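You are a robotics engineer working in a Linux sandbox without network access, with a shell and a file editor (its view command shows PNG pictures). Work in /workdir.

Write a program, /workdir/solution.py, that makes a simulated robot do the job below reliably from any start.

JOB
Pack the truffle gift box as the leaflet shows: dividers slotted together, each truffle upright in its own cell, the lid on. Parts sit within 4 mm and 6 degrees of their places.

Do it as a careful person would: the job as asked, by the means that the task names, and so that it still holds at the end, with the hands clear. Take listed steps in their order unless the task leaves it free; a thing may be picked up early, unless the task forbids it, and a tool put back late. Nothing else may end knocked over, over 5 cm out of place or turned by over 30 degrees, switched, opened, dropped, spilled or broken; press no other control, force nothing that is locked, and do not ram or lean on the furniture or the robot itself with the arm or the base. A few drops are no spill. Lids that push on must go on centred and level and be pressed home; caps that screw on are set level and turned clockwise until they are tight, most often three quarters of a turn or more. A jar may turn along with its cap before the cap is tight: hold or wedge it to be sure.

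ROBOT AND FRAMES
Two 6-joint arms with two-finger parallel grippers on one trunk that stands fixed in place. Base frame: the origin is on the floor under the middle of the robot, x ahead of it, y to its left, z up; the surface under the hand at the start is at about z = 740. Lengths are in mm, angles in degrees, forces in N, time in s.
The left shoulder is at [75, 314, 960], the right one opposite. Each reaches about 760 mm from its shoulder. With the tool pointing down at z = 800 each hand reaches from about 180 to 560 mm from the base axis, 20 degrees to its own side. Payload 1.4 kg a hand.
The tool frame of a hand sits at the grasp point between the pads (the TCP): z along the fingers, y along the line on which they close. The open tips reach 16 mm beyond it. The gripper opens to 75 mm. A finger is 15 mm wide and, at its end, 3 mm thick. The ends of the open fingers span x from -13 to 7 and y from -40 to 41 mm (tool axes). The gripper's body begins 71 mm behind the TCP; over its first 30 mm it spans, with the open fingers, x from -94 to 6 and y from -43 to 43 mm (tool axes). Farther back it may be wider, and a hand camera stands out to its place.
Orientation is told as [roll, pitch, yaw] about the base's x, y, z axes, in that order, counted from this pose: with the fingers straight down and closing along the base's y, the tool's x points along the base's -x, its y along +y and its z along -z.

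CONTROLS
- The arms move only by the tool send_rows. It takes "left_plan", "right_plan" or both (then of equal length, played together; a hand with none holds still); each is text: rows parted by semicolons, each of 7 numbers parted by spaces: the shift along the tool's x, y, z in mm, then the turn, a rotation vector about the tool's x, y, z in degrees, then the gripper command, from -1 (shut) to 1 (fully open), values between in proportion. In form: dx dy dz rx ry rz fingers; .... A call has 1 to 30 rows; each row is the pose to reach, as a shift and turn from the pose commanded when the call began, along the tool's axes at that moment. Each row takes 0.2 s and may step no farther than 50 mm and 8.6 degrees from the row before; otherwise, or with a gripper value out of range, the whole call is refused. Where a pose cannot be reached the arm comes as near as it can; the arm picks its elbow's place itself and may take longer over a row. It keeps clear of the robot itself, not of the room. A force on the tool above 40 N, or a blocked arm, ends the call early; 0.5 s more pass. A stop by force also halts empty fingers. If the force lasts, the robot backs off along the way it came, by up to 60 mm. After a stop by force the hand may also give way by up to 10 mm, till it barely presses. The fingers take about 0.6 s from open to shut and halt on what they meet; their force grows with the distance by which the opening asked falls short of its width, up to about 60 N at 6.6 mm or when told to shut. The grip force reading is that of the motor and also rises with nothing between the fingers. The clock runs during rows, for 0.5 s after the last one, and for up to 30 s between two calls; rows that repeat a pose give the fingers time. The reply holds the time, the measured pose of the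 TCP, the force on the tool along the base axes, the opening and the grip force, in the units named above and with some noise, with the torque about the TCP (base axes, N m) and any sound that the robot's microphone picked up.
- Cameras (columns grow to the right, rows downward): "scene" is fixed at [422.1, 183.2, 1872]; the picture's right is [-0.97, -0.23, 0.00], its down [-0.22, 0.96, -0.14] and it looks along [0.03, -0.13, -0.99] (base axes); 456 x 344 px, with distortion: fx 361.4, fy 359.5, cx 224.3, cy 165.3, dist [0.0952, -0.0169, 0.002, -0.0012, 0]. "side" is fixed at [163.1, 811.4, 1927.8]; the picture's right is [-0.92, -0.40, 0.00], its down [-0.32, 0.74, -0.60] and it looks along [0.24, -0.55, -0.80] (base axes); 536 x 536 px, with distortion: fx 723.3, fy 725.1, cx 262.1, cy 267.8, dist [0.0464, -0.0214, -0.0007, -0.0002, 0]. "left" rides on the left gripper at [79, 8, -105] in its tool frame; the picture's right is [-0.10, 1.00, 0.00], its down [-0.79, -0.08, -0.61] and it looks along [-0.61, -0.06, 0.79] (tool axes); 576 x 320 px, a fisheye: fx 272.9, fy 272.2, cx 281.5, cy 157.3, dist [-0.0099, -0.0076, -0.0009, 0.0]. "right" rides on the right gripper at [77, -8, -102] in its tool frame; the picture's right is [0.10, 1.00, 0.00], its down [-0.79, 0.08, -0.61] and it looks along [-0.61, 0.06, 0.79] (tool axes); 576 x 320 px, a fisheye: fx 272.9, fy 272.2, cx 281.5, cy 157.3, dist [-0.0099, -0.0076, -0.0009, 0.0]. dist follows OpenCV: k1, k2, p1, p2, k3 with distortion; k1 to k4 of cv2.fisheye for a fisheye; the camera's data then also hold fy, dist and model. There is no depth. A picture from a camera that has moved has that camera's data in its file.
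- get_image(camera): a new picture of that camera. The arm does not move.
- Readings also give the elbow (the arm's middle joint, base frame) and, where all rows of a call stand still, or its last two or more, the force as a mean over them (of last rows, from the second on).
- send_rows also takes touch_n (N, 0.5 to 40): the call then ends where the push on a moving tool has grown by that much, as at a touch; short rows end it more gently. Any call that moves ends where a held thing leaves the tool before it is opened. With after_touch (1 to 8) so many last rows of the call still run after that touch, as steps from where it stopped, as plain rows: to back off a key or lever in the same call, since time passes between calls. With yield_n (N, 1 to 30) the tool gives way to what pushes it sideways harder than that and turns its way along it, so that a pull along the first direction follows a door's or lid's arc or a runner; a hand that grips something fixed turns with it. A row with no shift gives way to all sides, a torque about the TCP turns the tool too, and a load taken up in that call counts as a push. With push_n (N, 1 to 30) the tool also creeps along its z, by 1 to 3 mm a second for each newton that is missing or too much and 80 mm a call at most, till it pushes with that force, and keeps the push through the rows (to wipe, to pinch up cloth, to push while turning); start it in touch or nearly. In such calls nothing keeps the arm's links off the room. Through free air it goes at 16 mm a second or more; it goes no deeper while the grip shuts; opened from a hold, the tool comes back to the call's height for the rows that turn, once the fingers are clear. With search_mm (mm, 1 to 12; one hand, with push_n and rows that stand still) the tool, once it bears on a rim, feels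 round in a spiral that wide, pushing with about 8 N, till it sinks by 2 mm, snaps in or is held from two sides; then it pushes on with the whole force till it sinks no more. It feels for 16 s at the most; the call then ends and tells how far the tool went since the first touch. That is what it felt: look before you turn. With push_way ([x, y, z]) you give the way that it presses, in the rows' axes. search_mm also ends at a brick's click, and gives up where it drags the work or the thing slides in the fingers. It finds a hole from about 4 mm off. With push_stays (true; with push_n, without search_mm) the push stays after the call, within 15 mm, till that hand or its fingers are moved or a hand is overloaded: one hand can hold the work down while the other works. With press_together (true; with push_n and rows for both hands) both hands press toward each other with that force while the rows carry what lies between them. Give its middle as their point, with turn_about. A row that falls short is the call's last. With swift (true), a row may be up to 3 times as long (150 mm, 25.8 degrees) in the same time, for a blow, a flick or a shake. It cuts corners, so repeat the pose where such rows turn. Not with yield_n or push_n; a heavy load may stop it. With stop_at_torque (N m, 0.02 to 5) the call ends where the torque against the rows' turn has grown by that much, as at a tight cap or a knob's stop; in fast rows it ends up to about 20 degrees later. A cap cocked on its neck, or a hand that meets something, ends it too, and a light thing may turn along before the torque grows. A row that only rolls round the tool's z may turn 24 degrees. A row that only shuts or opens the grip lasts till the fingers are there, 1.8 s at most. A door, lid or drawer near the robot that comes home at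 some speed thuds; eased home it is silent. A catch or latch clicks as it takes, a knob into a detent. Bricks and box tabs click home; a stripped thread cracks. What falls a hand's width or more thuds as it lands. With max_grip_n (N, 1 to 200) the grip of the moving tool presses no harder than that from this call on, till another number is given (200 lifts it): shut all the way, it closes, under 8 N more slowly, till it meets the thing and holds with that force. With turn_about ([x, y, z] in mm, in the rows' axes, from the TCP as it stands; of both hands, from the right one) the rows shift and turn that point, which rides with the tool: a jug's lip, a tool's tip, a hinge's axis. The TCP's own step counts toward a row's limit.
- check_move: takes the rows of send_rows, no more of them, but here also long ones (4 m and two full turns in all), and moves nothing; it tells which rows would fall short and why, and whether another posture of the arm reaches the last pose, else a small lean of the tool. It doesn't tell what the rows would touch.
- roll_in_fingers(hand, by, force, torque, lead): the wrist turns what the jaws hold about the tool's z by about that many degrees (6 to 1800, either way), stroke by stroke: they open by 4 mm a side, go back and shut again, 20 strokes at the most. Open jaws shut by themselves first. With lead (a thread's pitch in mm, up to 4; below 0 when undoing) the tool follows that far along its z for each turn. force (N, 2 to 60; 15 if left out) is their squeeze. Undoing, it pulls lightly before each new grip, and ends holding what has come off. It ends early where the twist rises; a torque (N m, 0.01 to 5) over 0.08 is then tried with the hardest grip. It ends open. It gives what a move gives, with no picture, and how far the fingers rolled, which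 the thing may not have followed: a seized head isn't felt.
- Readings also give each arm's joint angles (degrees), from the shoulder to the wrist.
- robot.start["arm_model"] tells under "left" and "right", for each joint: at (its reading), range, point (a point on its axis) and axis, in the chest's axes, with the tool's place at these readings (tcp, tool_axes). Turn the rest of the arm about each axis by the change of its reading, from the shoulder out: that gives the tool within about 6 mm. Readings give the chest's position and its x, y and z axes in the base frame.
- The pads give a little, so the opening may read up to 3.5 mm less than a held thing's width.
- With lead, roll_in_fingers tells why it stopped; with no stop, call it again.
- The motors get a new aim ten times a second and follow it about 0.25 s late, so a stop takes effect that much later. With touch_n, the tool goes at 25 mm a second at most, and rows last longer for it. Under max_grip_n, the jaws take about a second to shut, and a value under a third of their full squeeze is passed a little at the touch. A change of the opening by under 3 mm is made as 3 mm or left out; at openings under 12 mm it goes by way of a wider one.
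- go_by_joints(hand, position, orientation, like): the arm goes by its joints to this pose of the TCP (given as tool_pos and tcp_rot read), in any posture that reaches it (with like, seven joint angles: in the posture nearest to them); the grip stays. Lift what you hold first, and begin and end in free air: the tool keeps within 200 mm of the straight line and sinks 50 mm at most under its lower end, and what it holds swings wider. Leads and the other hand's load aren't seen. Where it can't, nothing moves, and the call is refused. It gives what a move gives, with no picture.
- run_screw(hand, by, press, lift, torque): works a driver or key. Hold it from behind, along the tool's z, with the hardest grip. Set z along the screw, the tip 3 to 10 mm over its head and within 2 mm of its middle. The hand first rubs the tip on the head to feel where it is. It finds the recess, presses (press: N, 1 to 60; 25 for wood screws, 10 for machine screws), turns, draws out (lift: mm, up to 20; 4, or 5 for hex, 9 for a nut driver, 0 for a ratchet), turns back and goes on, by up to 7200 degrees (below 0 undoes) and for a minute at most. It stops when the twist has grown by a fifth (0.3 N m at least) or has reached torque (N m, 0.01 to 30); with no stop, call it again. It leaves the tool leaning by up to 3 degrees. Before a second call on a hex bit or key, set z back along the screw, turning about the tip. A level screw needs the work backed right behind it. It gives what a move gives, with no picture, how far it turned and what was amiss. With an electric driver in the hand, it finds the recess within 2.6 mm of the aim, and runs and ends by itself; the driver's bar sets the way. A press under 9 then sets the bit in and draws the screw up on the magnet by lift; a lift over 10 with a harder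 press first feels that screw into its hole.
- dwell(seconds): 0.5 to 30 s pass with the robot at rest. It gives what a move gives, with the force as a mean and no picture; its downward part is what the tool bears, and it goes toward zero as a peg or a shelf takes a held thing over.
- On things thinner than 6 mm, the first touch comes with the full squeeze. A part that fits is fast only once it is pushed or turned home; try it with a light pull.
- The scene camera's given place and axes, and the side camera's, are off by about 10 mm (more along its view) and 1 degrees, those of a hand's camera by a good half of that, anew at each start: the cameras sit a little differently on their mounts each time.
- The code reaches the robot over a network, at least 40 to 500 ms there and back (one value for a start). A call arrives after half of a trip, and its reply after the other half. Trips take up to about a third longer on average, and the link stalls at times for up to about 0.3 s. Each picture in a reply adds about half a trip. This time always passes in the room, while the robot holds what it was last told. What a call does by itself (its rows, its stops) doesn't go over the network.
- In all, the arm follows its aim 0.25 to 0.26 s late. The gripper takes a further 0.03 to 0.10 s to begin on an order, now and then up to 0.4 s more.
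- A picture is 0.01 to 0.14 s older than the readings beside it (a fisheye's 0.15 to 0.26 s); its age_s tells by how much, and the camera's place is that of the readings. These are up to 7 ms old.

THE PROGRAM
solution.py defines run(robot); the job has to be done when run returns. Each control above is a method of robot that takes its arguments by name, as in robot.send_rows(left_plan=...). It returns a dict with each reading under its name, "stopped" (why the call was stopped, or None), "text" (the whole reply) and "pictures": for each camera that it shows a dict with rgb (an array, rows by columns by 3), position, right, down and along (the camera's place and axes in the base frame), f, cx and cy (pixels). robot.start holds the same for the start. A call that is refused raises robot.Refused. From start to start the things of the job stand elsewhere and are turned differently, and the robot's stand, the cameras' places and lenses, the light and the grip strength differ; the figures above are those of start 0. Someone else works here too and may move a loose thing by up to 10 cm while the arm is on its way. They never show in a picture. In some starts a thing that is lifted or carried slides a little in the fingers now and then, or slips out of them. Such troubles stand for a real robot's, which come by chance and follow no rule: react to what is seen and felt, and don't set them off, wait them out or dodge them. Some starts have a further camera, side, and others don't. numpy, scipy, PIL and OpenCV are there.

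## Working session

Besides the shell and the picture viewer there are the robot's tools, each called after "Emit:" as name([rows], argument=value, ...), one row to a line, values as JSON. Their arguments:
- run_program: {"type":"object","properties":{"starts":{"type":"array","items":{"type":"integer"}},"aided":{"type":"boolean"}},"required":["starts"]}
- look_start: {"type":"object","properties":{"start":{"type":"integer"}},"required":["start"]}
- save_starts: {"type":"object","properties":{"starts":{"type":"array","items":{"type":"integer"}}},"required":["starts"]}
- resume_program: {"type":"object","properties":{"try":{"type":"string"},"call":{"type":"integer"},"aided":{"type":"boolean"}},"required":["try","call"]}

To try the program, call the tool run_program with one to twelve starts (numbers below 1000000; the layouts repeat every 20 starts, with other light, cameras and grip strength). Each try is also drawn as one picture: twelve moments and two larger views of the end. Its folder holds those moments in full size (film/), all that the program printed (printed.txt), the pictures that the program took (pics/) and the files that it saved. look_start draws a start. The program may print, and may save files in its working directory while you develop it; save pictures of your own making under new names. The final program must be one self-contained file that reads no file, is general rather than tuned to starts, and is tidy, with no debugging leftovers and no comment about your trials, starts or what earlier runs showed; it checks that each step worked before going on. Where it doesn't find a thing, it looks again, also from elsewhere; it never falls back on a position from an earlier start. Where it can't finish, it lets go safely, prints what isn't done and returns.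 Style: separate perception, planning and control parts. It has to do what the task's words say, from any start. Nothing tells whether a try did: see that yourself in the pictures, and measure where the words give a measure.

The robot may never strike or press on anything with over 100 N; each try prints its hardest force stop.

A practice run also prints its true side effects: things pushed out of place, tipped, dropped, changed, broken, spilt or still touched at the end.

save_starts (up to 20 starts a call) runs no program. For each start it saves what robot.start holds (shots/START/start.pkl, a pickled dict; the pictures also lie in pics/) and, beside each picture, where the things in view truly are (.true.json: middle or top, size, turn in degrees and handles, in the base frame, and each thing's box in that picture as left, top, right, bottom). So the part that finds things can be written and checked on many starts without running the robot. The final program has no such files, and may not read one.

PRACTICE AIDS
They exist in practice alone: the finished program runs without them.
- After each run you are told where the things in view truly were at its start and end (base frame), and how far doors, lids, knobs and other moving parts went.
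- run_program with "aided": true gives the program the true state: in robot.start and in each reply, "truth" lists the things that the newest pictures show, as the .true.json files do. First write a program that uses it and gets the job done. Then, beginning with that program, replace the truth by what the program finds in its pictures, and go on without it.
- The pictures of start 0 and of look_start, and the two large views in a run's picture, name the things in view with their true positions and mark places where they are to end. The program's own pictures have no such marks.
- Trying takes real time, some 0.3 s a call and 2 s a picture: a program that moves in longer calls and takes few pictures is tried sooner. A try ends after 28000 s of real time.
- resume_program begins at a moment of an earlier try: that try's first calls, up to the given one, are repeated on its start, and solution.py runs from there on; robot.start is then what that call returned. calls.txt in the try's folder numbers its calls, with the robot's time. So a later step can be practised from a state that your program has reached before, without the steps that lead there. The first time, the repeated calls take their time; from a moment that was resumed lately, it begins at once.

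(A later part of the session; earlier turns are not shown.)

View /tmp/scene0.png

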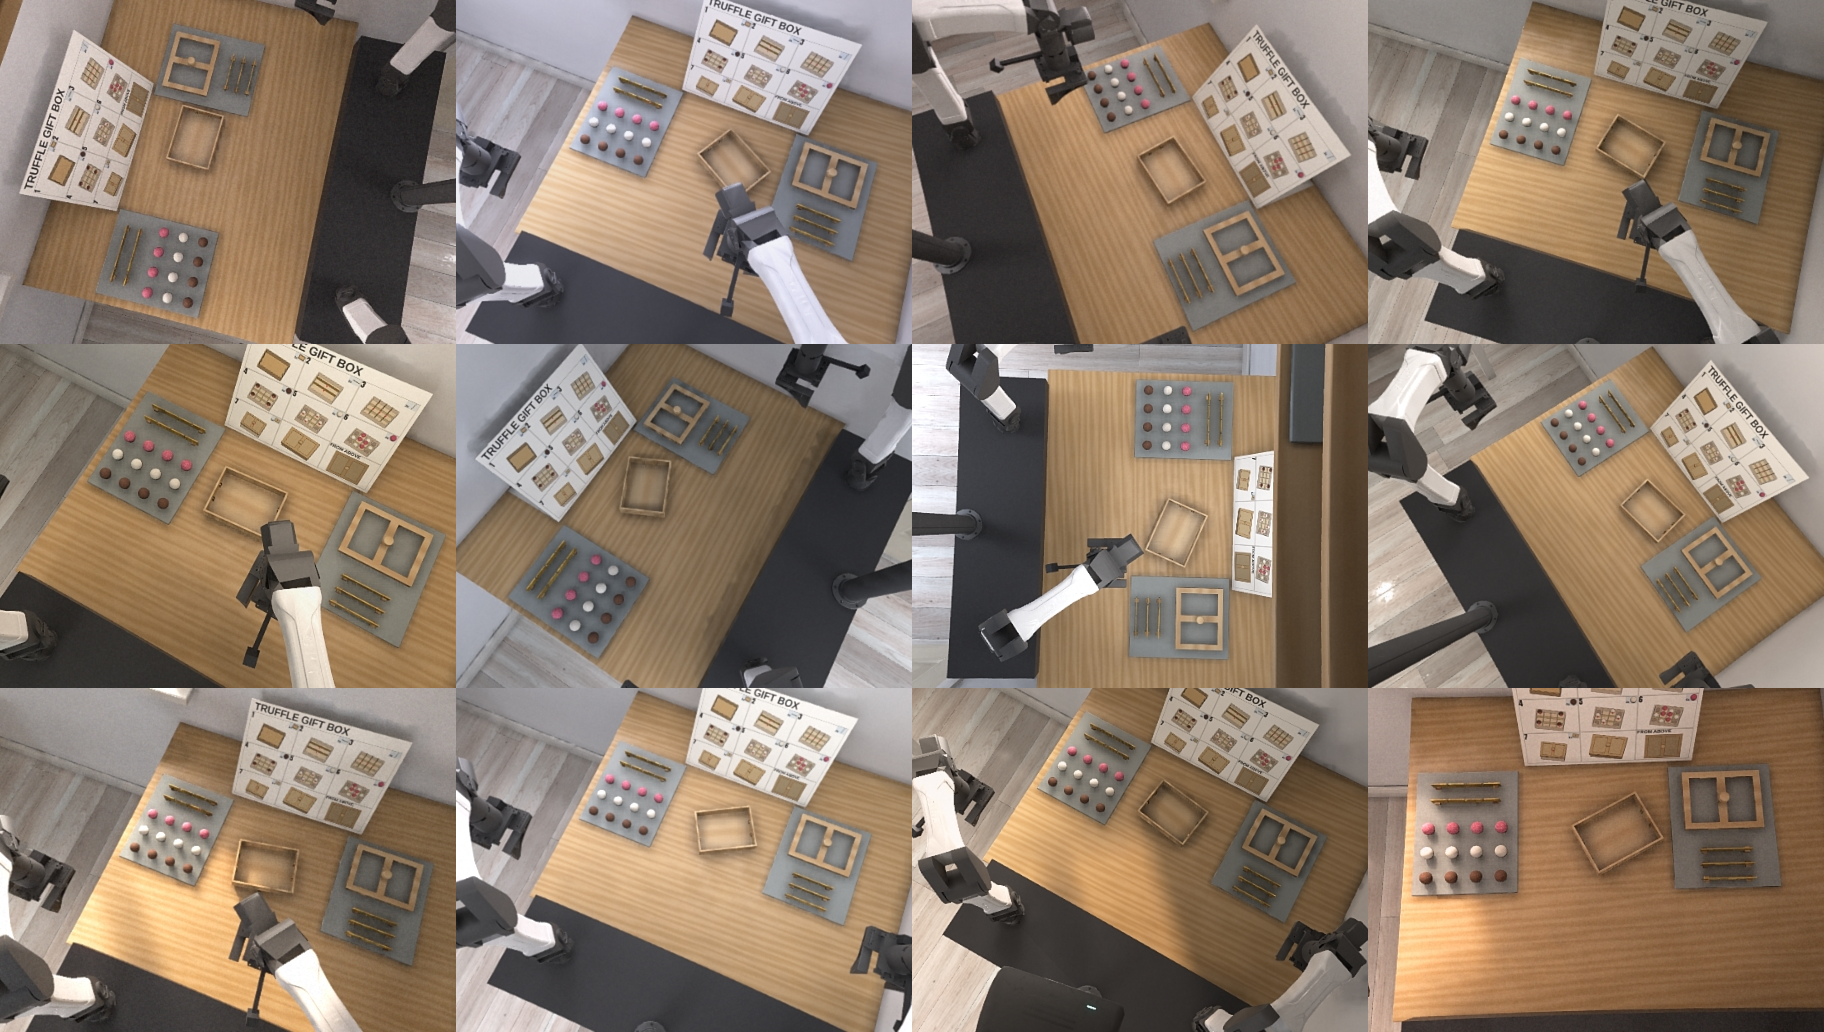

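View /tmp/scene1.png

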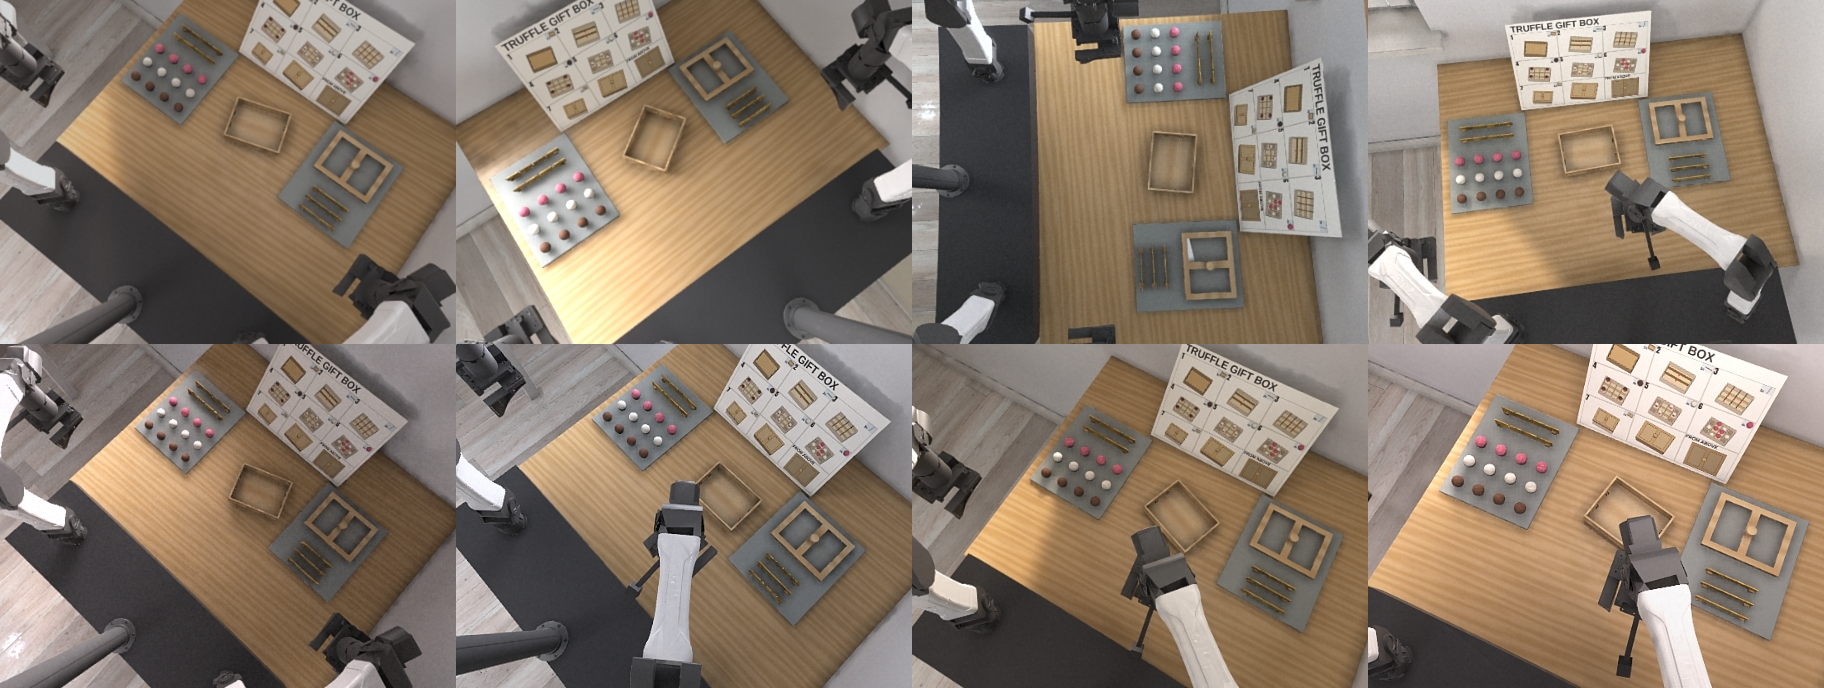

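```bash
cd /workdir; cat > dev/cam.py <<'E'
import numpy as np, cv2, pickle, json
def load(s): return pickle.load(open(f'/workdir/shots/{s}/start.pkl','rb'))
def project(p, P):
    P=np.asarray(P,float); d=P-np.asarray(p['position'])
    R=np.array([p['right'],p['down'],p['along']]); c=d@R.T
    x=c[...,0]/c[...,2]; y=c[...,1]/c[...,2]; k=p['dist']
    if p['model']=='fisheye':
        r=np.hypot(c[...,0],c[...,1]); th=np.arctan2(r,c[...,2])
        td=th*(1+k[0]*th**2+k[1]*th**4+k[2]*th**6+k[3]*th**8)
        x=c[...,0]/np.maximum(r,1e-9)*td; y=c[...,1]/np.maximum(r,1e-9)*td
    else:
        r2=x*x+y*y; g=1+k[0]*r2+k[1]*r2**2+k[4]*r2**3
        x,y=x*g+2*k[2]*x*y+k[3]*(r2+2*x*x), y*g+k[2]*(r2+2*y*y)+2*k[3]*x*y
    return np.stack([p['f']*x+p['cx'],p['fy']*y+p['cy']],-1)
def warp(p,o,u,v,nu,nv):
    a,b=np.meshgrid(np.arange(nu),np.arange(nv))
    P=np.asarray(o)+a[...,None]*np.asarray(u)+b[...,None]*np.asarray(v)
    uv=project(p,P).astype(np.float32)
    return cv2.remap(p['rgb'],uv[...,0],uv[...,1],cv2.INTER_CUBIC)
E
python3 -c "
import sys; sys.path.insert(0,'dev')
from cam import *
for s in range(20):
    d=load(s); print(s,[ (k,v['rgb'].shape[:2],v['f']) for k,v in d['pictures'].items()], d['left_tool_pos'],d['right_tool_pos'],d['left_tcp_rot'],d['right_tcp_rot'],d['chest position'], d['pictures']['scene']['position'])
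ims=[]
for s in range(20):
    d=load(s); p=d['pictures'].get('side',d['pictures']['scene'])
    t=np.radians(25)
    im=warp(p,[740+370*np.sin(t),260,740+370*np.cos(t)],[0,-1.1,0],[-1.1*np.sin(t),0,-1.1*np.cos(t)],460,380)
    ims.append(im[...,::-1])
cv2.imwrite('/tmp/a.png',np.vstack([np.hstack(ims[i:i+4]) for i in range(0,20,4)]))
"
```

```text
0 [('scene', (344, 456), 361.4), ('right', (320, 576), 272.9), ('left', (320, 576), 272.9), ('side', (536, 536), 723.3)] [227.1, 497.1, 962.6] [287.1, -421.0, 960.9] [0.2, 0.3, 0.2] [-0.5, 0.0, -0.3] [-0.2, -0.2, 960.0] [ 422.1  183.2 1872. ]
1 [('scene', (344, 456), 372.4), ('right', (320, 576), 272.9), ('left', (320, 576), 272.9), ('side', (536, 536), 723.3)] [222.7, 504.0, 963.1] [267.2, -61.0, 962.9] [0.6, 0.1, 0.4] [0.0, -0.3, 0.3] [-0.0, -0.0, 959.9] [ 188.2   31.  1832.7]
2 [('scene', (344, 456), 360.3), ('right', (320, 576), 272.9), ('left', (320, 576), 272.9), ('side', (536, 536), 630.6)] [317.0, 278.5, 985.5] [291.2, -413.1, 960.3] [0.0, -0.3, -0.2] [-0.4, 0.1, -0.3] [0.1, -0.0, 960.0] [ 305.5 -306.6 1783.9]
3 [('scene', (344, 456), 359.4), ('right', (320, 576), 272.9), ('left', (320, 576), 272.9), ('side', (536, 536), 723.3)] [266.4, 581.4, 963.5] [270.7, -37.5, 963.1] [0.6, 0.1, 0.3] [0.4, 0.0, 0.2] [-0.2, 0.2, 959.9] [ 261.1   96.7 1865.6]
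4 [('scene', (344, 456), 449.6), ('right', (320, 576), 272.9), ('left', (320, 576), 272.9), ('side', (536, 536), 567.0)] [213.4, 509.2, 1009.3] [325.5, -80.2, 963.2] [0.6, 0.2, 0.3] [0.1, -0.4, 0.3] [0.0, 0.0, 960.0] [ 251.1  -53.8 1845.8]
5 [('scene', (344, 456), 374.7), ('right', (320, 576), 272.9), ('left', (320, 576), 272.9), ('side', (536, 536), 723.3)] [221.5, 507.0, 962.7] [290.6, -414.0, 961.0] [0.3, 0.2, 0.3] [-0.4, 0.2, -0.2] [0.0, -0.0, 960.0] [ 276.2  339.9 1826.6]
6 [('scene', (344, 456), 472.7), ('right', (320, 576), 272.9), ('left', (320, 576), 272.9), ('side', (536, 536), 576.8)] [224.9, 505.1, 962.8] [321.2, -91.3, 963.0] [0.4, 0.1, 0.4] [0.5, 0.0, 0.2] [-0.1, -0.0, 959.9] [ 421.5   -2.6 2224.9]
7 [('scene', (344, 456), 323.5), ('right', (320, 576), 272.9), ('left', (320, 576), 272.9), ('side', (536, 536), 589.2)] [225.6, 500.5, 962.9] [287.8, -418.1, 961.1] [0.3, 0.0, 0.3] [-0.4, 0.2, -0.3] [-0.1, -0.1, 959.8] [ 276.6  -64.7 1864.5]
8 [('scene', (344, 456), 373.9), ('right', (320, 576), 272.9), ('left', (320, 576), 272.9), ('side', (536, 536), 590.1)] [215.4, 507.1, 963.3] [271.1, -20.9, 963.5] [0.4, 0.2, 0.3] [0.0, 0.3, 0.2] [0.1, 0.1, 959.9] [ 206.3   37.2 1832.4]
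9 [('scene', (344, 456), 359.6), ('right', (320, 576), 272.9), ('left', (320, 576), 272.9), ('side', (536, 536), 578.8)] [220.5, 506.4, 1004.4] [289.7, -411.8, 960.0] [0.4, 0.2, 0.1] [-0.4, 0.5, -0.1] [0.0, -0.0, 960.1] [ 1.7930e+02 -8.0000e-01  1.8375e+03]
10 [('scene', (344, 456), 472.7), ('right', (320, 576), 272.9), ('left', (320, 576), 272.9), ('side', (536, 536), 594.3)] [215.9, 509.7, 1003.0] [293.1, -407.9, 960.2] [0.6, 0.0, 0.3] [-0.5, 0.2, -0.4] [-0.0, 0.0, 960.0] [ 132.   -40.4 2201.3]
11 [('scene', (344, 456), 472.7), ('right', (320, 576), 272.9), ('left', (320, 576), 272.9), ('side', (536, 536), 565.9)] [224.8, 503.8, 962.6] [288.1, -417.2, 988.8] [0.2, 0.3, 0.3] [-0.4, 0.2, -0.2] [0.1, -0.2, 959.9] [ 281.7   43.7 1873.5]
12 [('scene', (344, 456), 364.0), ('right', (320, 576), 272.9), ('left', (320, 576), 272.9), ('side', (536, 536), 723.3)] [219.5, 504.9, 962.1] [290.5, -411.7, 960.9] [0.5, 0.2, 0.3] [-0.4, 0.4, -0.3] [-0.0, -0.0, 959.9] [ 214.2 -118.2 1840.7]
13 [('scene', (344, 456), 376.7), ('right', (320, 576), 272.9), ('left', (320, 576), 272.9), ('side', (536, 536), 461.6)] [221.0, 505.0, 961.9] [290.9, -412.7, 962.1] [0.4, 0.1, 0.2] [-0.3, 0.1, -0.3] [-0.0, -0.0, 960.0] [ 186.9  171.8 1835.7]
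14 [('scene', (344, 456), 364.5), ('right', (320, 576), 272.9), ('left', (320, 576), 272.9), ('side', (536, 536), 640.9)] [334.9, 289.3, 1029.8] [291.8, -411.4, 961.0] [-0.4, -0.3, -0.3] [-0.4, 0.2, -0.3] [-0.1, -0.0, 960.0] [ 448.9  -84.9 1853.4]
15 [('scene', (344, 456), 472.7), ('right', (320, 576), 272.9), ('left', (320, 576), 272.9), ('side', (536, 536), 633.7)] [219.4, 508.4, 962.9] [269.0, -54.0, 962.9] [0.4, 0.2, 0.2] [0.0, -0.4, 0.3] [-0.0, 0.0, 960.0] [ 111.3  102.2 2172.3]
16 [('scene', (344, 456), 334.7), ('right', (320, 576), 272.9), ('left', (320, 576), 272.9), ('side', (536, 536), 723.3)] [222.4, 501.5, 962.9] [288.3, -415.3, 961.1] [0.4, 0.2, 0.2] [-0.4, 0.4, -0.2] [-0.0, -0.0, 960.1] [ 259.4 -110.1 1851.7]
17 [('scene', (344, 456), 370.2), ('right', (320, 576), 272.9), ('left', (320, 576), 272.9), ('side', (536, 536), 600.3)] [222.8, 498.8, 1025.5] [263.8, -69.3, 990.5] [0.6, 0.1, 0.2] [0.5, 0.1, 0.3] [0.1, 0.0, 960.0] [ 214.9 -180.  1808.7]
18 [('scene', (344, 456), 381.1), ('right', (320, 576), 272.9), ('left', (320, 576), 272.9), ('side', (536, 536), 543.4)] [219.9, 507.5, 963.3] [271.4, -33.2, 963.0] [0.7, 0.1, 0.2] [-0.5, -0.1, 0.2] [0.1, -0.2, 960.0] [ 183.   -27.6 1816.5]
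19 [('scene', (344, 456), 444.6), ('right', (320, 576), 272.9), ('left', (320, 576), 272.9), ('side', (536, 536), 467.2)] [223.9, 502.5, 963.1] [323.4, -86.4, 963.2] [0.5, 0.1, 0.3] [0.0, -0.3, 0.2] [-0.0, 0.1, 960.0] [ 229.2  -55.4 1824.3]
```

View /tmp/a.png

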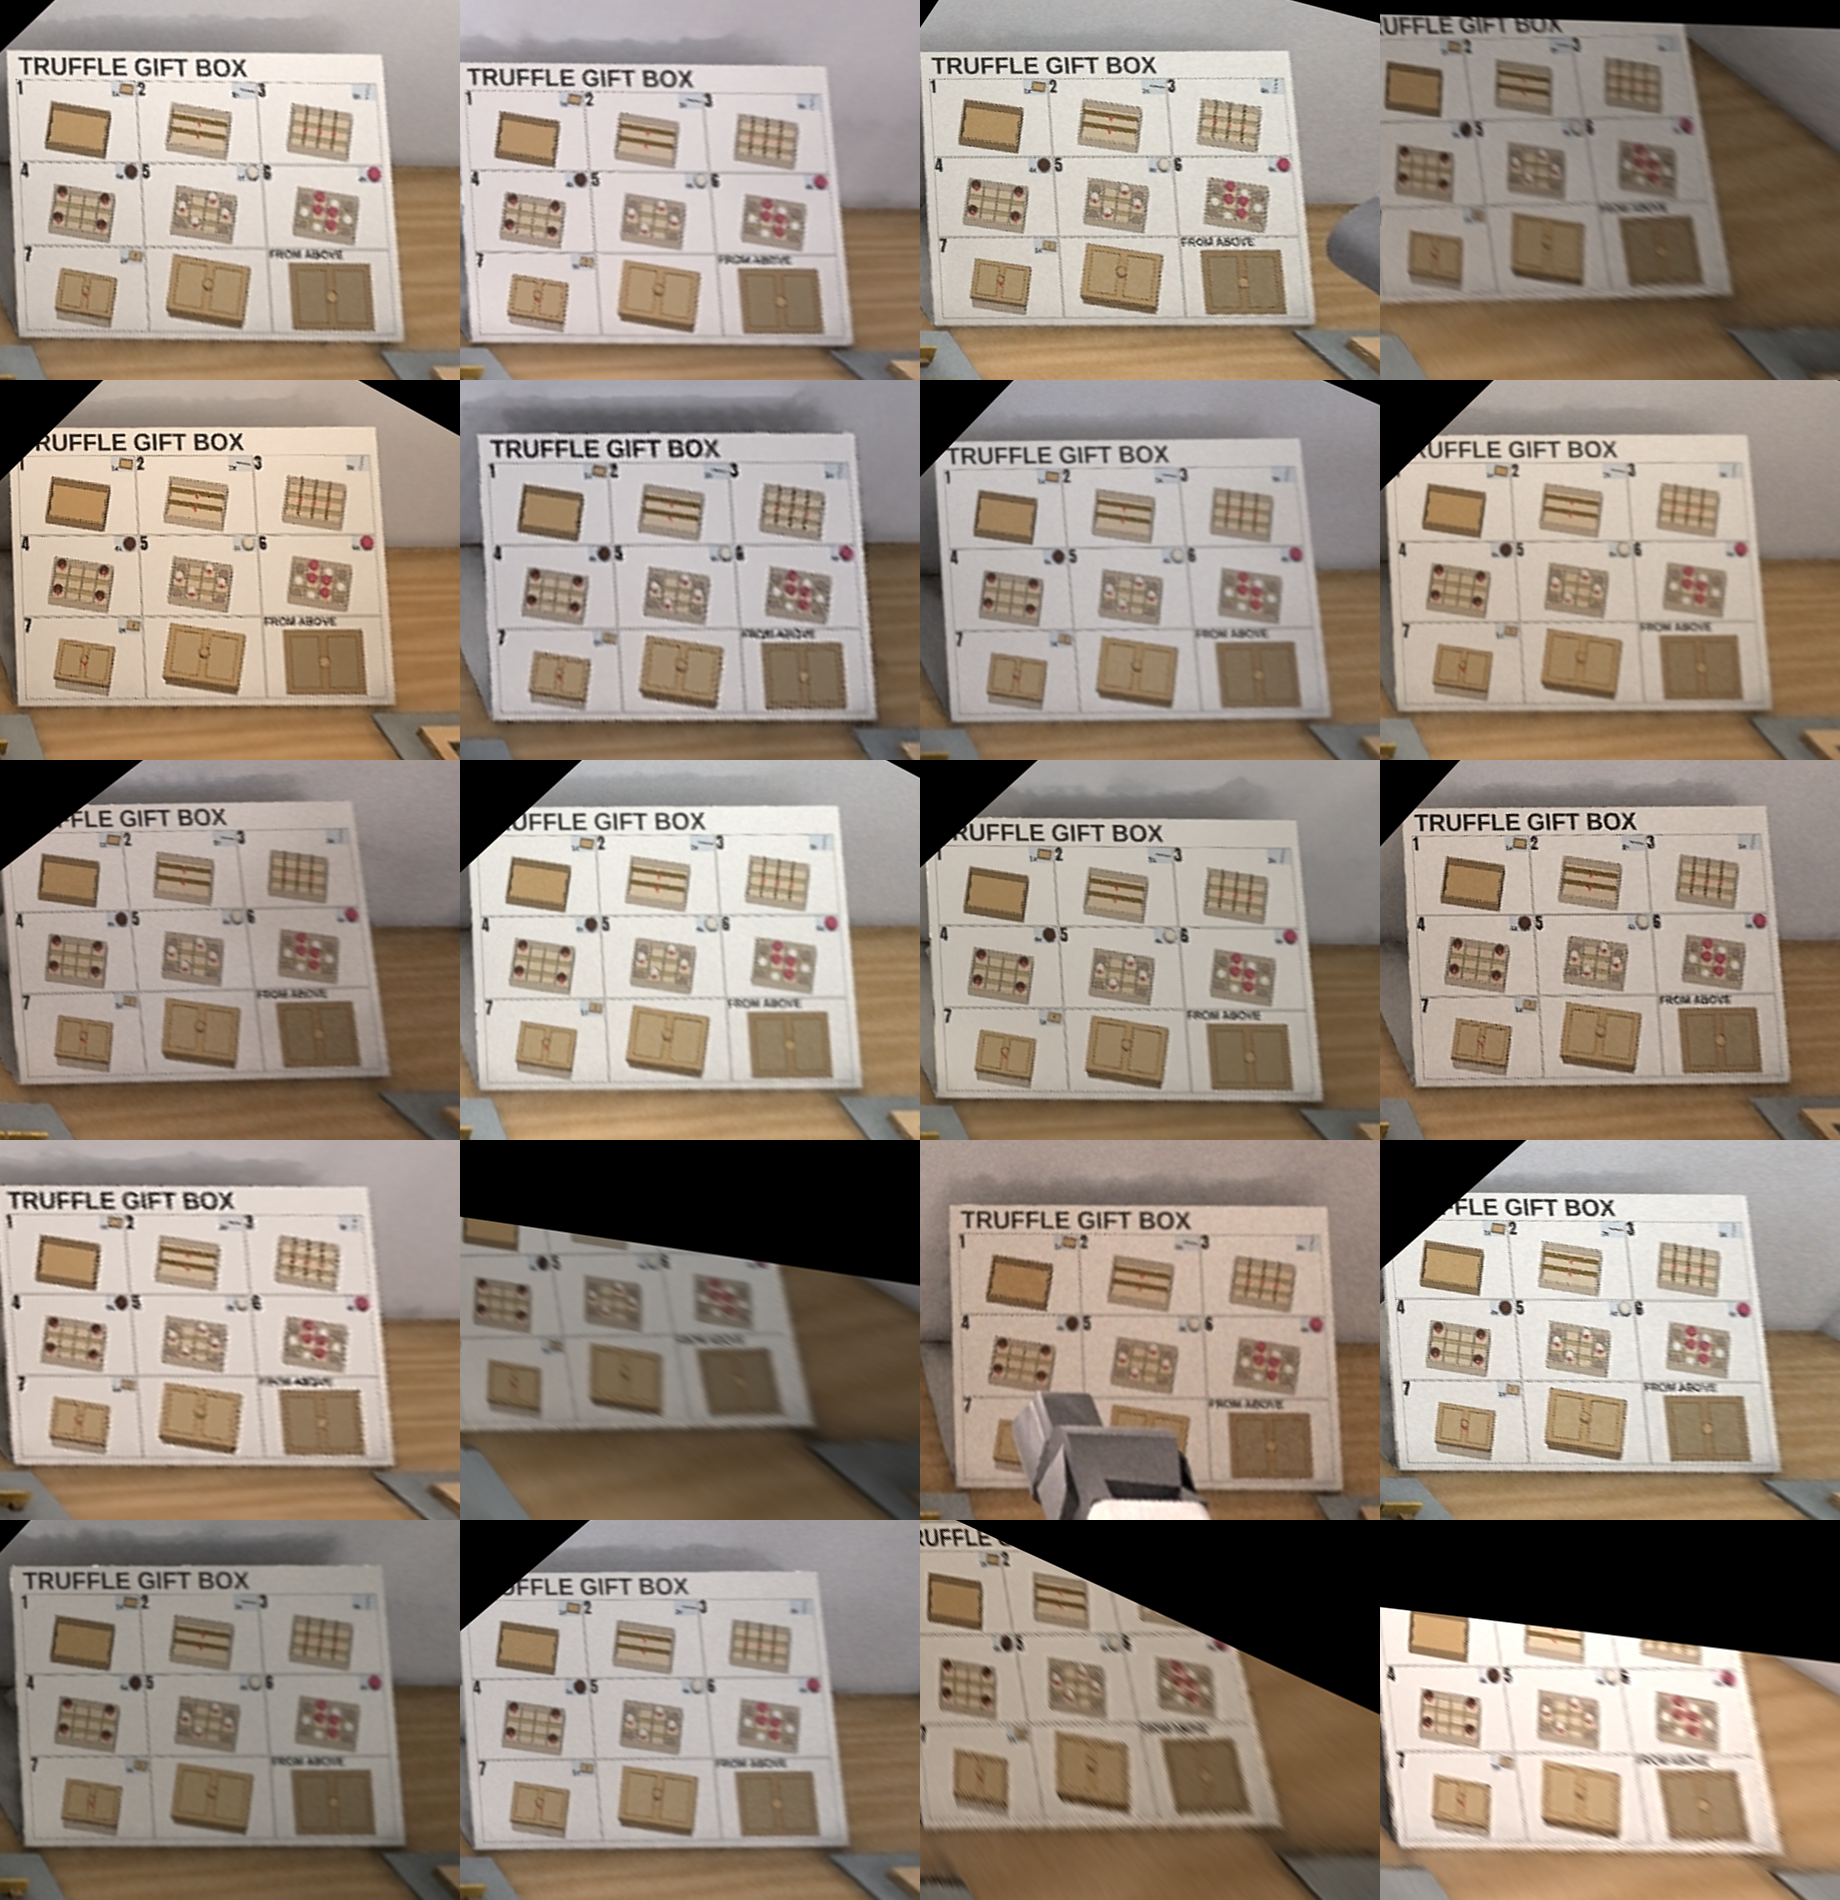

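```bash
cd /workdir; cat > dev/kin0.py <<'E'
import sys; sys.path.insert(0,'dev')
from cam import *
from scipy.spatial.transform import Rotation as Ro
np.set_printoptions(precision=3,suppress=True,linewidth=150)
def fkall(m,q):
    T=np.eye(4); out=[]
    for i in range(7):
        a=np.array(m['axis'][i]); p=np.array(m['point'][i])
        out.append((T[:3,:3]@p+T[:3,3],T[:3,:3]@a))
        if i==2: continue
        R=Ro.from_rotvec(a/np.linalg.norm(a)*np.radians(q[i]-m['at'][i])).as_matrix()
        A=np.eye(4);A[:3,:3]=R;A[:3,3]=p-R@p
        T=T@A
    return out,T[:3,:3]@np.array(m['tcp'])+T[:3,3],np.array(m['tool_axes'])@T[:3,:3].T
for s in (0,1,2):
  d=load(s)
  for h in ('left','right'):
    o,t,ax=fkall(d['arm_model'][h],[0,0,0,90,90,90,0])
    print(s,h,d['arm_model'][h]['at'])
    if s==0:
      for p,a in o: print('   ',p,a)
    print('  tcp',t,ax.ravel())
E
python3 dev/kin0.py
```

```text
0 left [-42.9, 3.88, 0.0, 104.57, 71.63, 90.3, -42.66]
    [ 60.  300.  -40.9] [ 0.  0. -1.]
    [ 80.026 299.956   0.   ] [-0.  1.  0.]
    [ 80.026 299.956   0.   ] [0. 0. 0.]
    [ 79.922 299.969 263.998] [-0.  1. -0.]
    [324.989 299.991 324.043] [-0.  1. -0.]
    [364.433 300.018 250.098] [1. 0. 0.]
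    [324.922 300.01  214.742] [-0. -0.  1.]
  tcp [281.03  300.104  83.736] [-1. -0. -0. -0.  1.  0.  0.  0. -1.]
0 right [-23.85, 5.34, 0.0, 103.37, 71.05, 90.44, -23.54]
    [  60.  -300.   -40.9] [0. 0. 1.]
    [  80.012 -300.009    0.   ] [0. 1. 0.]
    [  80.012 -300.009    0.   ] [0. 0. 0.]
    [  80.02  -299.964  264.047] [0. 1. 0.]
    [ 324.994 -299.97   323.997] [ 0.  1. -0.]
    [ 364.485 -299.977  249.931] [-1.  0.  0.]
    [ 325.012 -300.035  214.694] [ 0. -0. -1.]
  tcp [ 281.021 -300.033   83.722] [-1. -0.  0. -0.  1. -0.  0. -0. -1.]
1 left [-44.33, 3.85, 0.0, 104.49, 71.32, 90.52, -43.97]
  tcp [281.041 300.023  83.648] [-1. -0.  0. -0.  1.  0. -0.  0. -1.]
1 right [43.69, 16.2, 0.0, 89.87, 73.69, 90.24, 43.44]
  tcp [ 281.024 -300.01    83.703] [-1. -0. -0. -0.  1. -0.  0.  0. -1.]
2 left [4.15, 6.17, 0.0, 96.76, 76.8, 89.98, 3.96]
  tcp [280.982 300.047  83.688] [-1.  0. -0.  0.  1.  0.  0.  0. -1.]
2 right [-22.16, 5.7, 0.0, 103.08, 71.2, 90.39, -21.86]
  tcp [ 281.021 -300.028   83.674] [-1. -0. -0. -0.  1. -0.  0. -0. -1.]
```

```bash
cd /workdir; cat > dev/base.py <<'E'
import time, pickle, json
import numpy as np, cv2
from scipy.spatial.transform import Rotation as Ro
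np.set_printoptions(precision=2,suppress=True,linewidth=160)
DOWN=np.diag([-1.,1.,-1.])
def rot(v): return Ro.from_rotvec(np.radians(v)).as_matrix()
def rvec(R): return np.degrees(Ro.from_matrix(R).as_rotvec())
def from_rpy(a): return Ro.from_euler('xyz',a,degrees=True).as_matrix()@DOWN
def to_rpy(R): return Ro.from_matrix(R@DOWN).as_euler('xyz',degrees=True)
def pose(p,R):
    T=np.eye(4);T[:3,:3]=R;T[:3,3]=p;return T
def tool(p,yaw=0,pitch=0,roll=0):
    # pitch>0: fingers lean away from the camera side
    return pose(p,rot([0,0,yaw])@rot([0,-pitch,0])@rot([roll,0,0])@DOWN)
def ik(hand,T):
    s=1 if hand=='left' else -1
    R=T[:3,:3];W=T[:3,3]-166.3*R[:,2]-44*R[:,0]-np.array([60,300*s,960])
    az=np.arctan2(W[1],W[0]);Rl=rot([0,0,-np.degrees(az)])@R
    z=Rl[:,2];pit=np.arctan2(-z[0],-z[2]);r5=np.arcsin(np.clip(z[1],-1,1))
    R6=(rot([0,np.degrees(pit),0])@rot([np.degrees(r5),0,0])).T@Rl@DOWN
    r6=np.arctan2(R6[1,0],R6[0,0])
    r=np.hypot(W[0],W[1])-20+74*np.sin(pit);h=W[2]+74*np.cos(pit)
    d=np.hypot(r,h);L1,L2=264.,252.24
    c=(d*d-L1*L1-L2*L2)/(2*L1*L2);e=np.arccos(np.clip(c,-1,1))
    q2=np.arctan2(r,h)-np.arctan2(L2*np.sin(e),L1+L2*np.cos(e))
    q3=np.degrees(e)+13.76;q2=np.degrees(q2)
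    q=np.array([-s*np.degrees(az),q2,q3,np.degrees(pit)+180-q2-q3,90+s*np.degrees(r5),s*np.degrees(r6)])
    return q,L1+L2-d
class Arm:
    def __init__(s,robot,hand):
        s.robot=robot;s.hand=hand;s.last=robot.start;s.cmd=s.meas();s.grip=1.
    def meas(s):
        return pose(s.last[s.hand+'_tool_pos'],from_rpy(s.last[s.hand+'_tcp_rot']))
    def joints(s,T):
        s.last=s.robot.go_by_joints(hand=s.hand,position=[float(x) for x in T[:3,3]],orientation=[float(x) for x in to_rpy(T[:3,:3])]);s.cmd=T.copy();return s.last
    def go(s,*Ts,step=30,astep=7,hold=0,grip=None,**kw):
        if grip is not None: s.grip=grip
        path=[];cur=s.cmd
        for T in Ts:
            dp=T[:3,3]-cur[:3,3];dr=rvec(cur[:3,:3].T@T[:3,:3])
            n=max(1,int(np.ceil(max(np.linalg.norm(dp)/step,np.linalg.norm(dr)/astep))))
            path+=[pose(cur[:3,3]+dp*i/n,cur[:3,:3]@rot(dr*i/n)) for i in range(1,n+1)]
            cur=T
        path+=[cur]*hold
        while path:
            part,path=path[:24],path[24:]
            rows=[]
            for T in part:
                D=np.linalg.inv(s.cmd)@T
                rows.append(' '.join('%.3f'%v for v in [*D[:3,3],*rvec(D[:3,:3]),s.grip]))
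            s.last=s.robot.send_rows(**{s.hand+'_plan':'; '.join(rows)},**kw)
            s.cmd=part[-1].copy()
            if s.last['stopped']:
                print('STOPPED',s.last['stopped']);s.cmd=s.meas();break
        return s.last
    def rep(s,tag=''):
        m=s.meas();h=s.hand;l=s.last
        print(tag,h,'t',l['t'],'cmd',s.cmd[:3,3],'err',m[:3,3]-s.cmd[:3,3],'rot',rvec(m[:3,:3]@s.cmd[:3,:3].T),'F',l[h+'_ft_force'],'w',l[h+'_gripper_width'],l[h+'_grip_force'],'q',l[h+'_joint angles'])
E
cat > dev/e1.py <<'E'
def run(robot):
    L=Arm(robot,'left');R=Arm(robot,'right')
    t0=time.time()
    r=L.joints(tool([400,350,900],0,20));print(r['text']);print(list(r.keys()),list(r['pictures'].keys()));L.rep()
    r=L.go(tool([470,350,850],0,10));print(r['text']);print(list(r.keys()),list(r['pictures'].keys()));L.rep()
    r=robot.get_image(camera='left');print(r['text']);print(list(r.keys()),list(r['pictures'].keys()));print(r.get('truth'))
    for T in [tool([470,350,810],0,10),tool([640,350,850],0,35),tool([670,350,810],0,45),tool([670,290,810],0,45),tool([600,300,900],0,45),tool([560,150,900],-30,45),tool([560,0,830],-45,40),tool([500,100,900],-45,30),tool([400,350,900],0,20)]:
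        print(ik('left',T))
        L.go(T);L.rep();robot.get_image(camera='left')
    for T in [tool([400,-275,900],0,10),tool([470,-275,810],0,10),tool([470,-320,800],0,10),tool([470,-275,810],90,0),tool([620,-275,850],0,35),tool([620,-275,900],0,35),tool([560,-100,850],30,35),tool([560,-60,820],45,35),tool([560,-60,900],30,60),tool([680,0,960],10,80),tool([400,-275,900],0,10)]:
        print(ik('right',T))
        R.go(T);R.rep();robot.get_image(camera='right')
    print(time.time()-t0)
E
cat dev/base.py dev/e1.py > solution.py
python3 -c "
import sys; sys.path.insert(0,'dev')
from base import *
print(ik('left',pose([227.1,497.1,962.6],from_rpy([0.2,0.3,0.2]))),[-42.9, 3.9, 0.0, 104.6, 71.6, 90.3, -42.7])
print(ik('right',pose([287.1,-421,960.9],from_rpy([-.5,0,-.3]))),[-23.9, 5.3, 0.0, 103.4, 71.0, 90.4, -23.5])
for T in [tool([400,350,900],0,20),tool([470,350,850],0,10),tool([470,350,810],0,10),tool([640,350,850],0,35),tool([670,350,810],0,45),tool([670,290,810],0,45),tool([600,300,900],0,45),tool([560,150,900],-30,45),tool([560,0,830],-45,40),tool([500,100,900],-45,30)]: print(ik('left',T))
for T in [tool([400,-275,900],0,10),tool([470,-275,810],0,10),tool([470,-320,800],0,10),tool([470,-275,810],90,0),tool([620,-275,850],0,35),tool([620,-275,900],0,35),tool([560,-100,850],30,35),tool([560,-60,820],45,35),tool([560,-60,900],30,60),tool([680,0,960],10,80)]: print(ik('right',T))
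"
```

```text
(array([-42.86,   3.88, 104.59,  71.61,  90.35, -42.66]), np.float64(153.75790773155717)) [-42.9, 3.9, 0.0, 104.6, 71.6, 90.3, -42.7]
(array([-23.84,   5.39, 103.29,  71.12,  90.46, -23.54]), np.float64(149.60366286807817)) [-23.9, 5.3, 0.0, 103.4, 71.0, 90.4, -23.5]
(array([ -8.76,   9.56, 112.55,  38.11,  87.01,  -8.24]), np.float64(180.1237935532552))
(array([-6.72, 36.  , 86.08, 47.99, 88.84, -6.62]), np.float64(99.38734288686544))
(array([-6.72, 39.38, 90.17, 40.52, 88.84, -6.62]), np.float64(110.50394231321962))
(array([-5.49, 53.59, 60.34, 31.19, 86.86, -4.5 ]), np.float64(42.0437381905474))
(array([-5.46, 56.43, 69.42,  9.29, 86.15, -3.86]), np.float64(59.66974627865426))
(array([ 1.09, 55.86, 70.55,  8.6 , 90.77,  0.77]), np.float64(62.06826934714712))
(array([-0.  , 32.64, 89.91, 12.44, 90.  ,  0.  ]), np.float64(109.79299058764911))
(array([ 14.1 ,  29.61,  94.45,  12.06,  78.83, -11.39]), np.float64(122.70000423652289))
(array([ 28.98,  51.62,  70.79,  18.71,  79.78, -12.41]), np.float64(62.588166869542306))
(array([ 22.39,  32.  ,  83.78,  36.16,  78.92, -19.83]), np.float64(93.35810289937729))
(array([  4.03,  17.52, 101.75,  50.75,  90.7 ,   3.97]), np.float64(144.7822339797424))
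(array([ 3.37, 38.93, 90.96, 40.13, 90.59,  3.32]), np.float64(112.70749802359353))
(array([-2.7 , 39.89, 91.84, 38.29, 89.53, -2.66]), np.float64(115.19302315071877))
(array([  9.55,  40.01,  90.1 ,  49.9 ,  90.  , -80.45]), np.float64(110.30346845543306))
(array([ 2.86, 47.71, 71.11, 26.21, 91.64,  2.34]), np.float64(63.2768481183158))
(array([ 2.86, 45.32, 63.78, 35.92, 91.64,  2.34]), np.float64(48.3873965910056))
(array([20.79, 42.72, 79.92, 22.71, 84.73, -7.57]), np.float64(83.62114792091586))
(array([ 23.38,  49.85,  74.02,  23.06,  77.8 , -17.98]), np.float64(69.72068594692183))
(array([ 24.41,  30.19, 104.54, -14.61,  85.16,  -2.8 ]), np.float64(153.59847458019078))
(array([ 30.34,  51.79,  69.84, -20.98, 110.02,   3.68]), np.float64(60.56990248641603))
```

Emit:
run_program(starts=[0], aided=true)

```text
start 0: the program ran to its end; ended at 45 s after 43 calls; force stops 0; side effects: none; picture: runs/002_start0/film.png
truly, at the start (base frame, mm): gift box middle [569.0, -40.0, 759.0], turned -92.0 degrees; long divider middle [658.0, 350.0, 759.0], turned -90.0 degrees; long divider middle [698.0, 350.0, 759.0], turned -90.0 degrees; short divider middle [448.0, -275.0, 759.0], turned -90.0 degrees; short divider middle [483.0, -275.0, 759.0], turned -90.0 degrees; short divider middle [518.0, -275.0, 759.0], turned -90.0 degrees; carob truffle middle [468.0, 437.0, 763.0], turned -90.0 degrees; carob truffle middle [468.0, 379.0, 763.0], turned -90.0 degrees; carob truffle middle [468.0, 321.0, 763.0], turned -90.0 degrees; carob truffle middle [468.0, 263.0, 763.0], turned -90.0 degrees; coconut truffle middle [528.0, 437.0, 763.0], turned -90.0 degrees; coconut truffle middle [528.0, 379.0, 763.0], turned -90.0 degrees; coconut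 truffle middle [528.0, 321.0, 763.0], turned -90.0 degrees; coconut truffle middle [528.0, 263.0, 763.0], turned -90.0 degrees; raspberry truffle middle [588.0, 437.0, 763.0], turned -90.0 degrees; raspberry truffle middle [588.0, 379.0, 763.0], turned -90.0 degrees
truly, at the end (base frame, mm): gift box middle [511.0, -21.0, 759.0], turned -91.0 degrees; long divider middle [658.0, 350.0, 759.0], turned -90.0 degrees; long divider middle [698.0, 350.0, 759.0], turned -90.0 degrees; short divider middle [448.0, -275.0, 759.0], turned -90.0 degrees; short divider middle [483.0, -275.0, 759.0], turned -90.0 degrees; short divider middle [518.0, -275.0, 759.0], turned -90.0 degrees; carob truffle middle [468.0, 437.0, 763.0], turned -90.0 degrees; carob truffle middle [468.0, 379.0, 763.0], turned -90.0 degrees; carob truffle middle [468.0, 321.0, 763.0], turned -90.0 degrees; carob truffle middle [468.0, 263.0, 763.0], turned -90.0 degrees; coconut truffle middle [528.0, 437.0, 763.0], turned -90.0 degrees; coconut truffle middle [528.0, 379.0, 763.0], turned -90.0 degrees; coconut truffle middle [528.0, 321.0, 763.0], turned -90.0 degrees; coconut truffle middle [528.0, 263.0, 763.0], turned -90.0 degrees; raspberry truffle middle [588.0, 437.0, 763.0], turned -90.0 degrees; raspberry truffle middle [588.0, 379.0, 763.0], turned -90.0 degrees
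 0.6, -0.5] w 74.9 0.0 q [3.7, 17.3, 0.0, 101.7, 51.1, 90.4, 3.4]
(array([ 3.37, 38.93, 90.96, 40.13, 90.59,  3.32]), np.float64(112.70749802359353))
 right t 23.2 cmd [ 470. -275.  810.] err [-1.5  2.7 -0.4] rot [0.2  0.1  0.23] F [-5.4, -0.1, 1.4] w 74.9 0.1 q [3.7, 38.7, 0.0, 91.3, 40.0, 90.4, 3.4]
(array([-2.7 , 39.89, 91.84, 38.29, 89.53, -2.66]), np.float64(115.19302315071877))
 right t 24.5 cmd [ 470. -320.  800.] err [-1.   1.8 -0.3] rot [-0.1   0.   -0.42] F [-3.3, 0.5, 1.0] w 74.9 0.0 q [-2.5, 39.7, 0.0, 92.3, 38.0, 89.7, -2.0]
(array([  9.55,  40.01,  90.1 ,  49.9 ,  90.  , -80.45]), np.float64(110.30346845543306))
 right t 28.1 cmd [ 470. -275.  810.] err [-1.   0.1 -0.9] rot [ 0.2 -0.  -0.2] F [5.2, 0.8, -1.6] w 74.9 0.0 q [9.5, 39.9, 0.0, 90.5, 49.6, 89.8, -80.3]
(array([ 2.86, 47.71, 71.11, 26.21, 91.64,  2.34]), np.float64(63.2768481183158))
 right t 31.8 cmd [ 620. -275.  850.] err [-1.6  0.1  1. ] rot [-0.08  0.4   0.14] F [-7.4, 0.5, -0.2] w 74.9 0.2 q [2.9, 47.6, 0.0, 70.9, 26.9, 91.6, 2.2]
(array([ 2.86, 45.32, 63.78, 35.92, 91.64,  2.34]), np.float64(48.3873965910056))
 right t 33.1 cmd [ 620. -275.  900.] err [ 1.4  1.8 -1.3] rot [-0.   0.2  0.1] F [-3.6, 0.1, -2.0] w 74.9 0.1 q [3.0, 46.0, 0.0, 62.8, 36.4, 91.7, 2.4]
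(array([20.79, 42.72, 79.92, 22.71, 84.73, -7.57]), np.float64(83.62114792091586))
 right t 35.4 cmd [ 560. -100.  850.] err [-0.4  0.1  0.6] rot [ 0.07  0.04 -0.34] F [1.1, -0.5, 1.8] w 74.9 0.1 q [20.8, 42.6, 0.0, 80.1, 22.6, 84.9, -7.2]
(array([ 23.38,  49.85,  74.02,  23.06,  77.8 , -17.98]), np.float64(69.72068594692183))
 right t 36.9 cmd [560. -60. 820.] err [ 0.2 -0.3  0.9] rot [-0.06 -0.06 -0.46] F [-4.0, -1.3, -1.0] w 74.9 0.1 q [23.4, 49.8, 0.0, 74.0, 23.1, 78.2, -17.5]
(array([ 24.41,  30.19, 104.54, -14.61,  85.16,  -2.8 ]), np.float64(153.59847458019078))
 right t 38.9 cmd [560. -60. 900.] err [-0.5 -1.8 -2.4] rot [-0.32  0.05  0.27] F [5.4, 2.1, -1.5] w 74.9 0.0 q [24.2, 30.3, 0.0, 104.8, -14.7, 84.9, -3.3]
(array([ 30.34,  51.79,  69.84, -20.98, 110.02,   3.68]), np.float64(60.56990248641603))
 right t 40.8 cmd [680.   0. 960.] err [ 0.1 -3.5 -2.1] rot [-0.4   0.64  0.02] F [-7.7, -4.0, 0.4] w 74.9 0.1 q [30.0, 51.6, 0.0, 70.0, -20.2, 109.7, 3.6]
(array([  4.03,  17.52, 101.75,  50.75,  90.7 ,   3.97]), np.float64(144.7822339797424))
 right t 44.5 cmd [ 400. -275.  900.] err [-0.8  1.6  2. ] rot [-0.  -0.1 -0.4] F [-5.2, -0.5, -0.8] w 74.9 0.0 q [4.3, 17.2, 0.0, 101.8, 51.0, 90.8, 4.6]
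34.19778823852539
```

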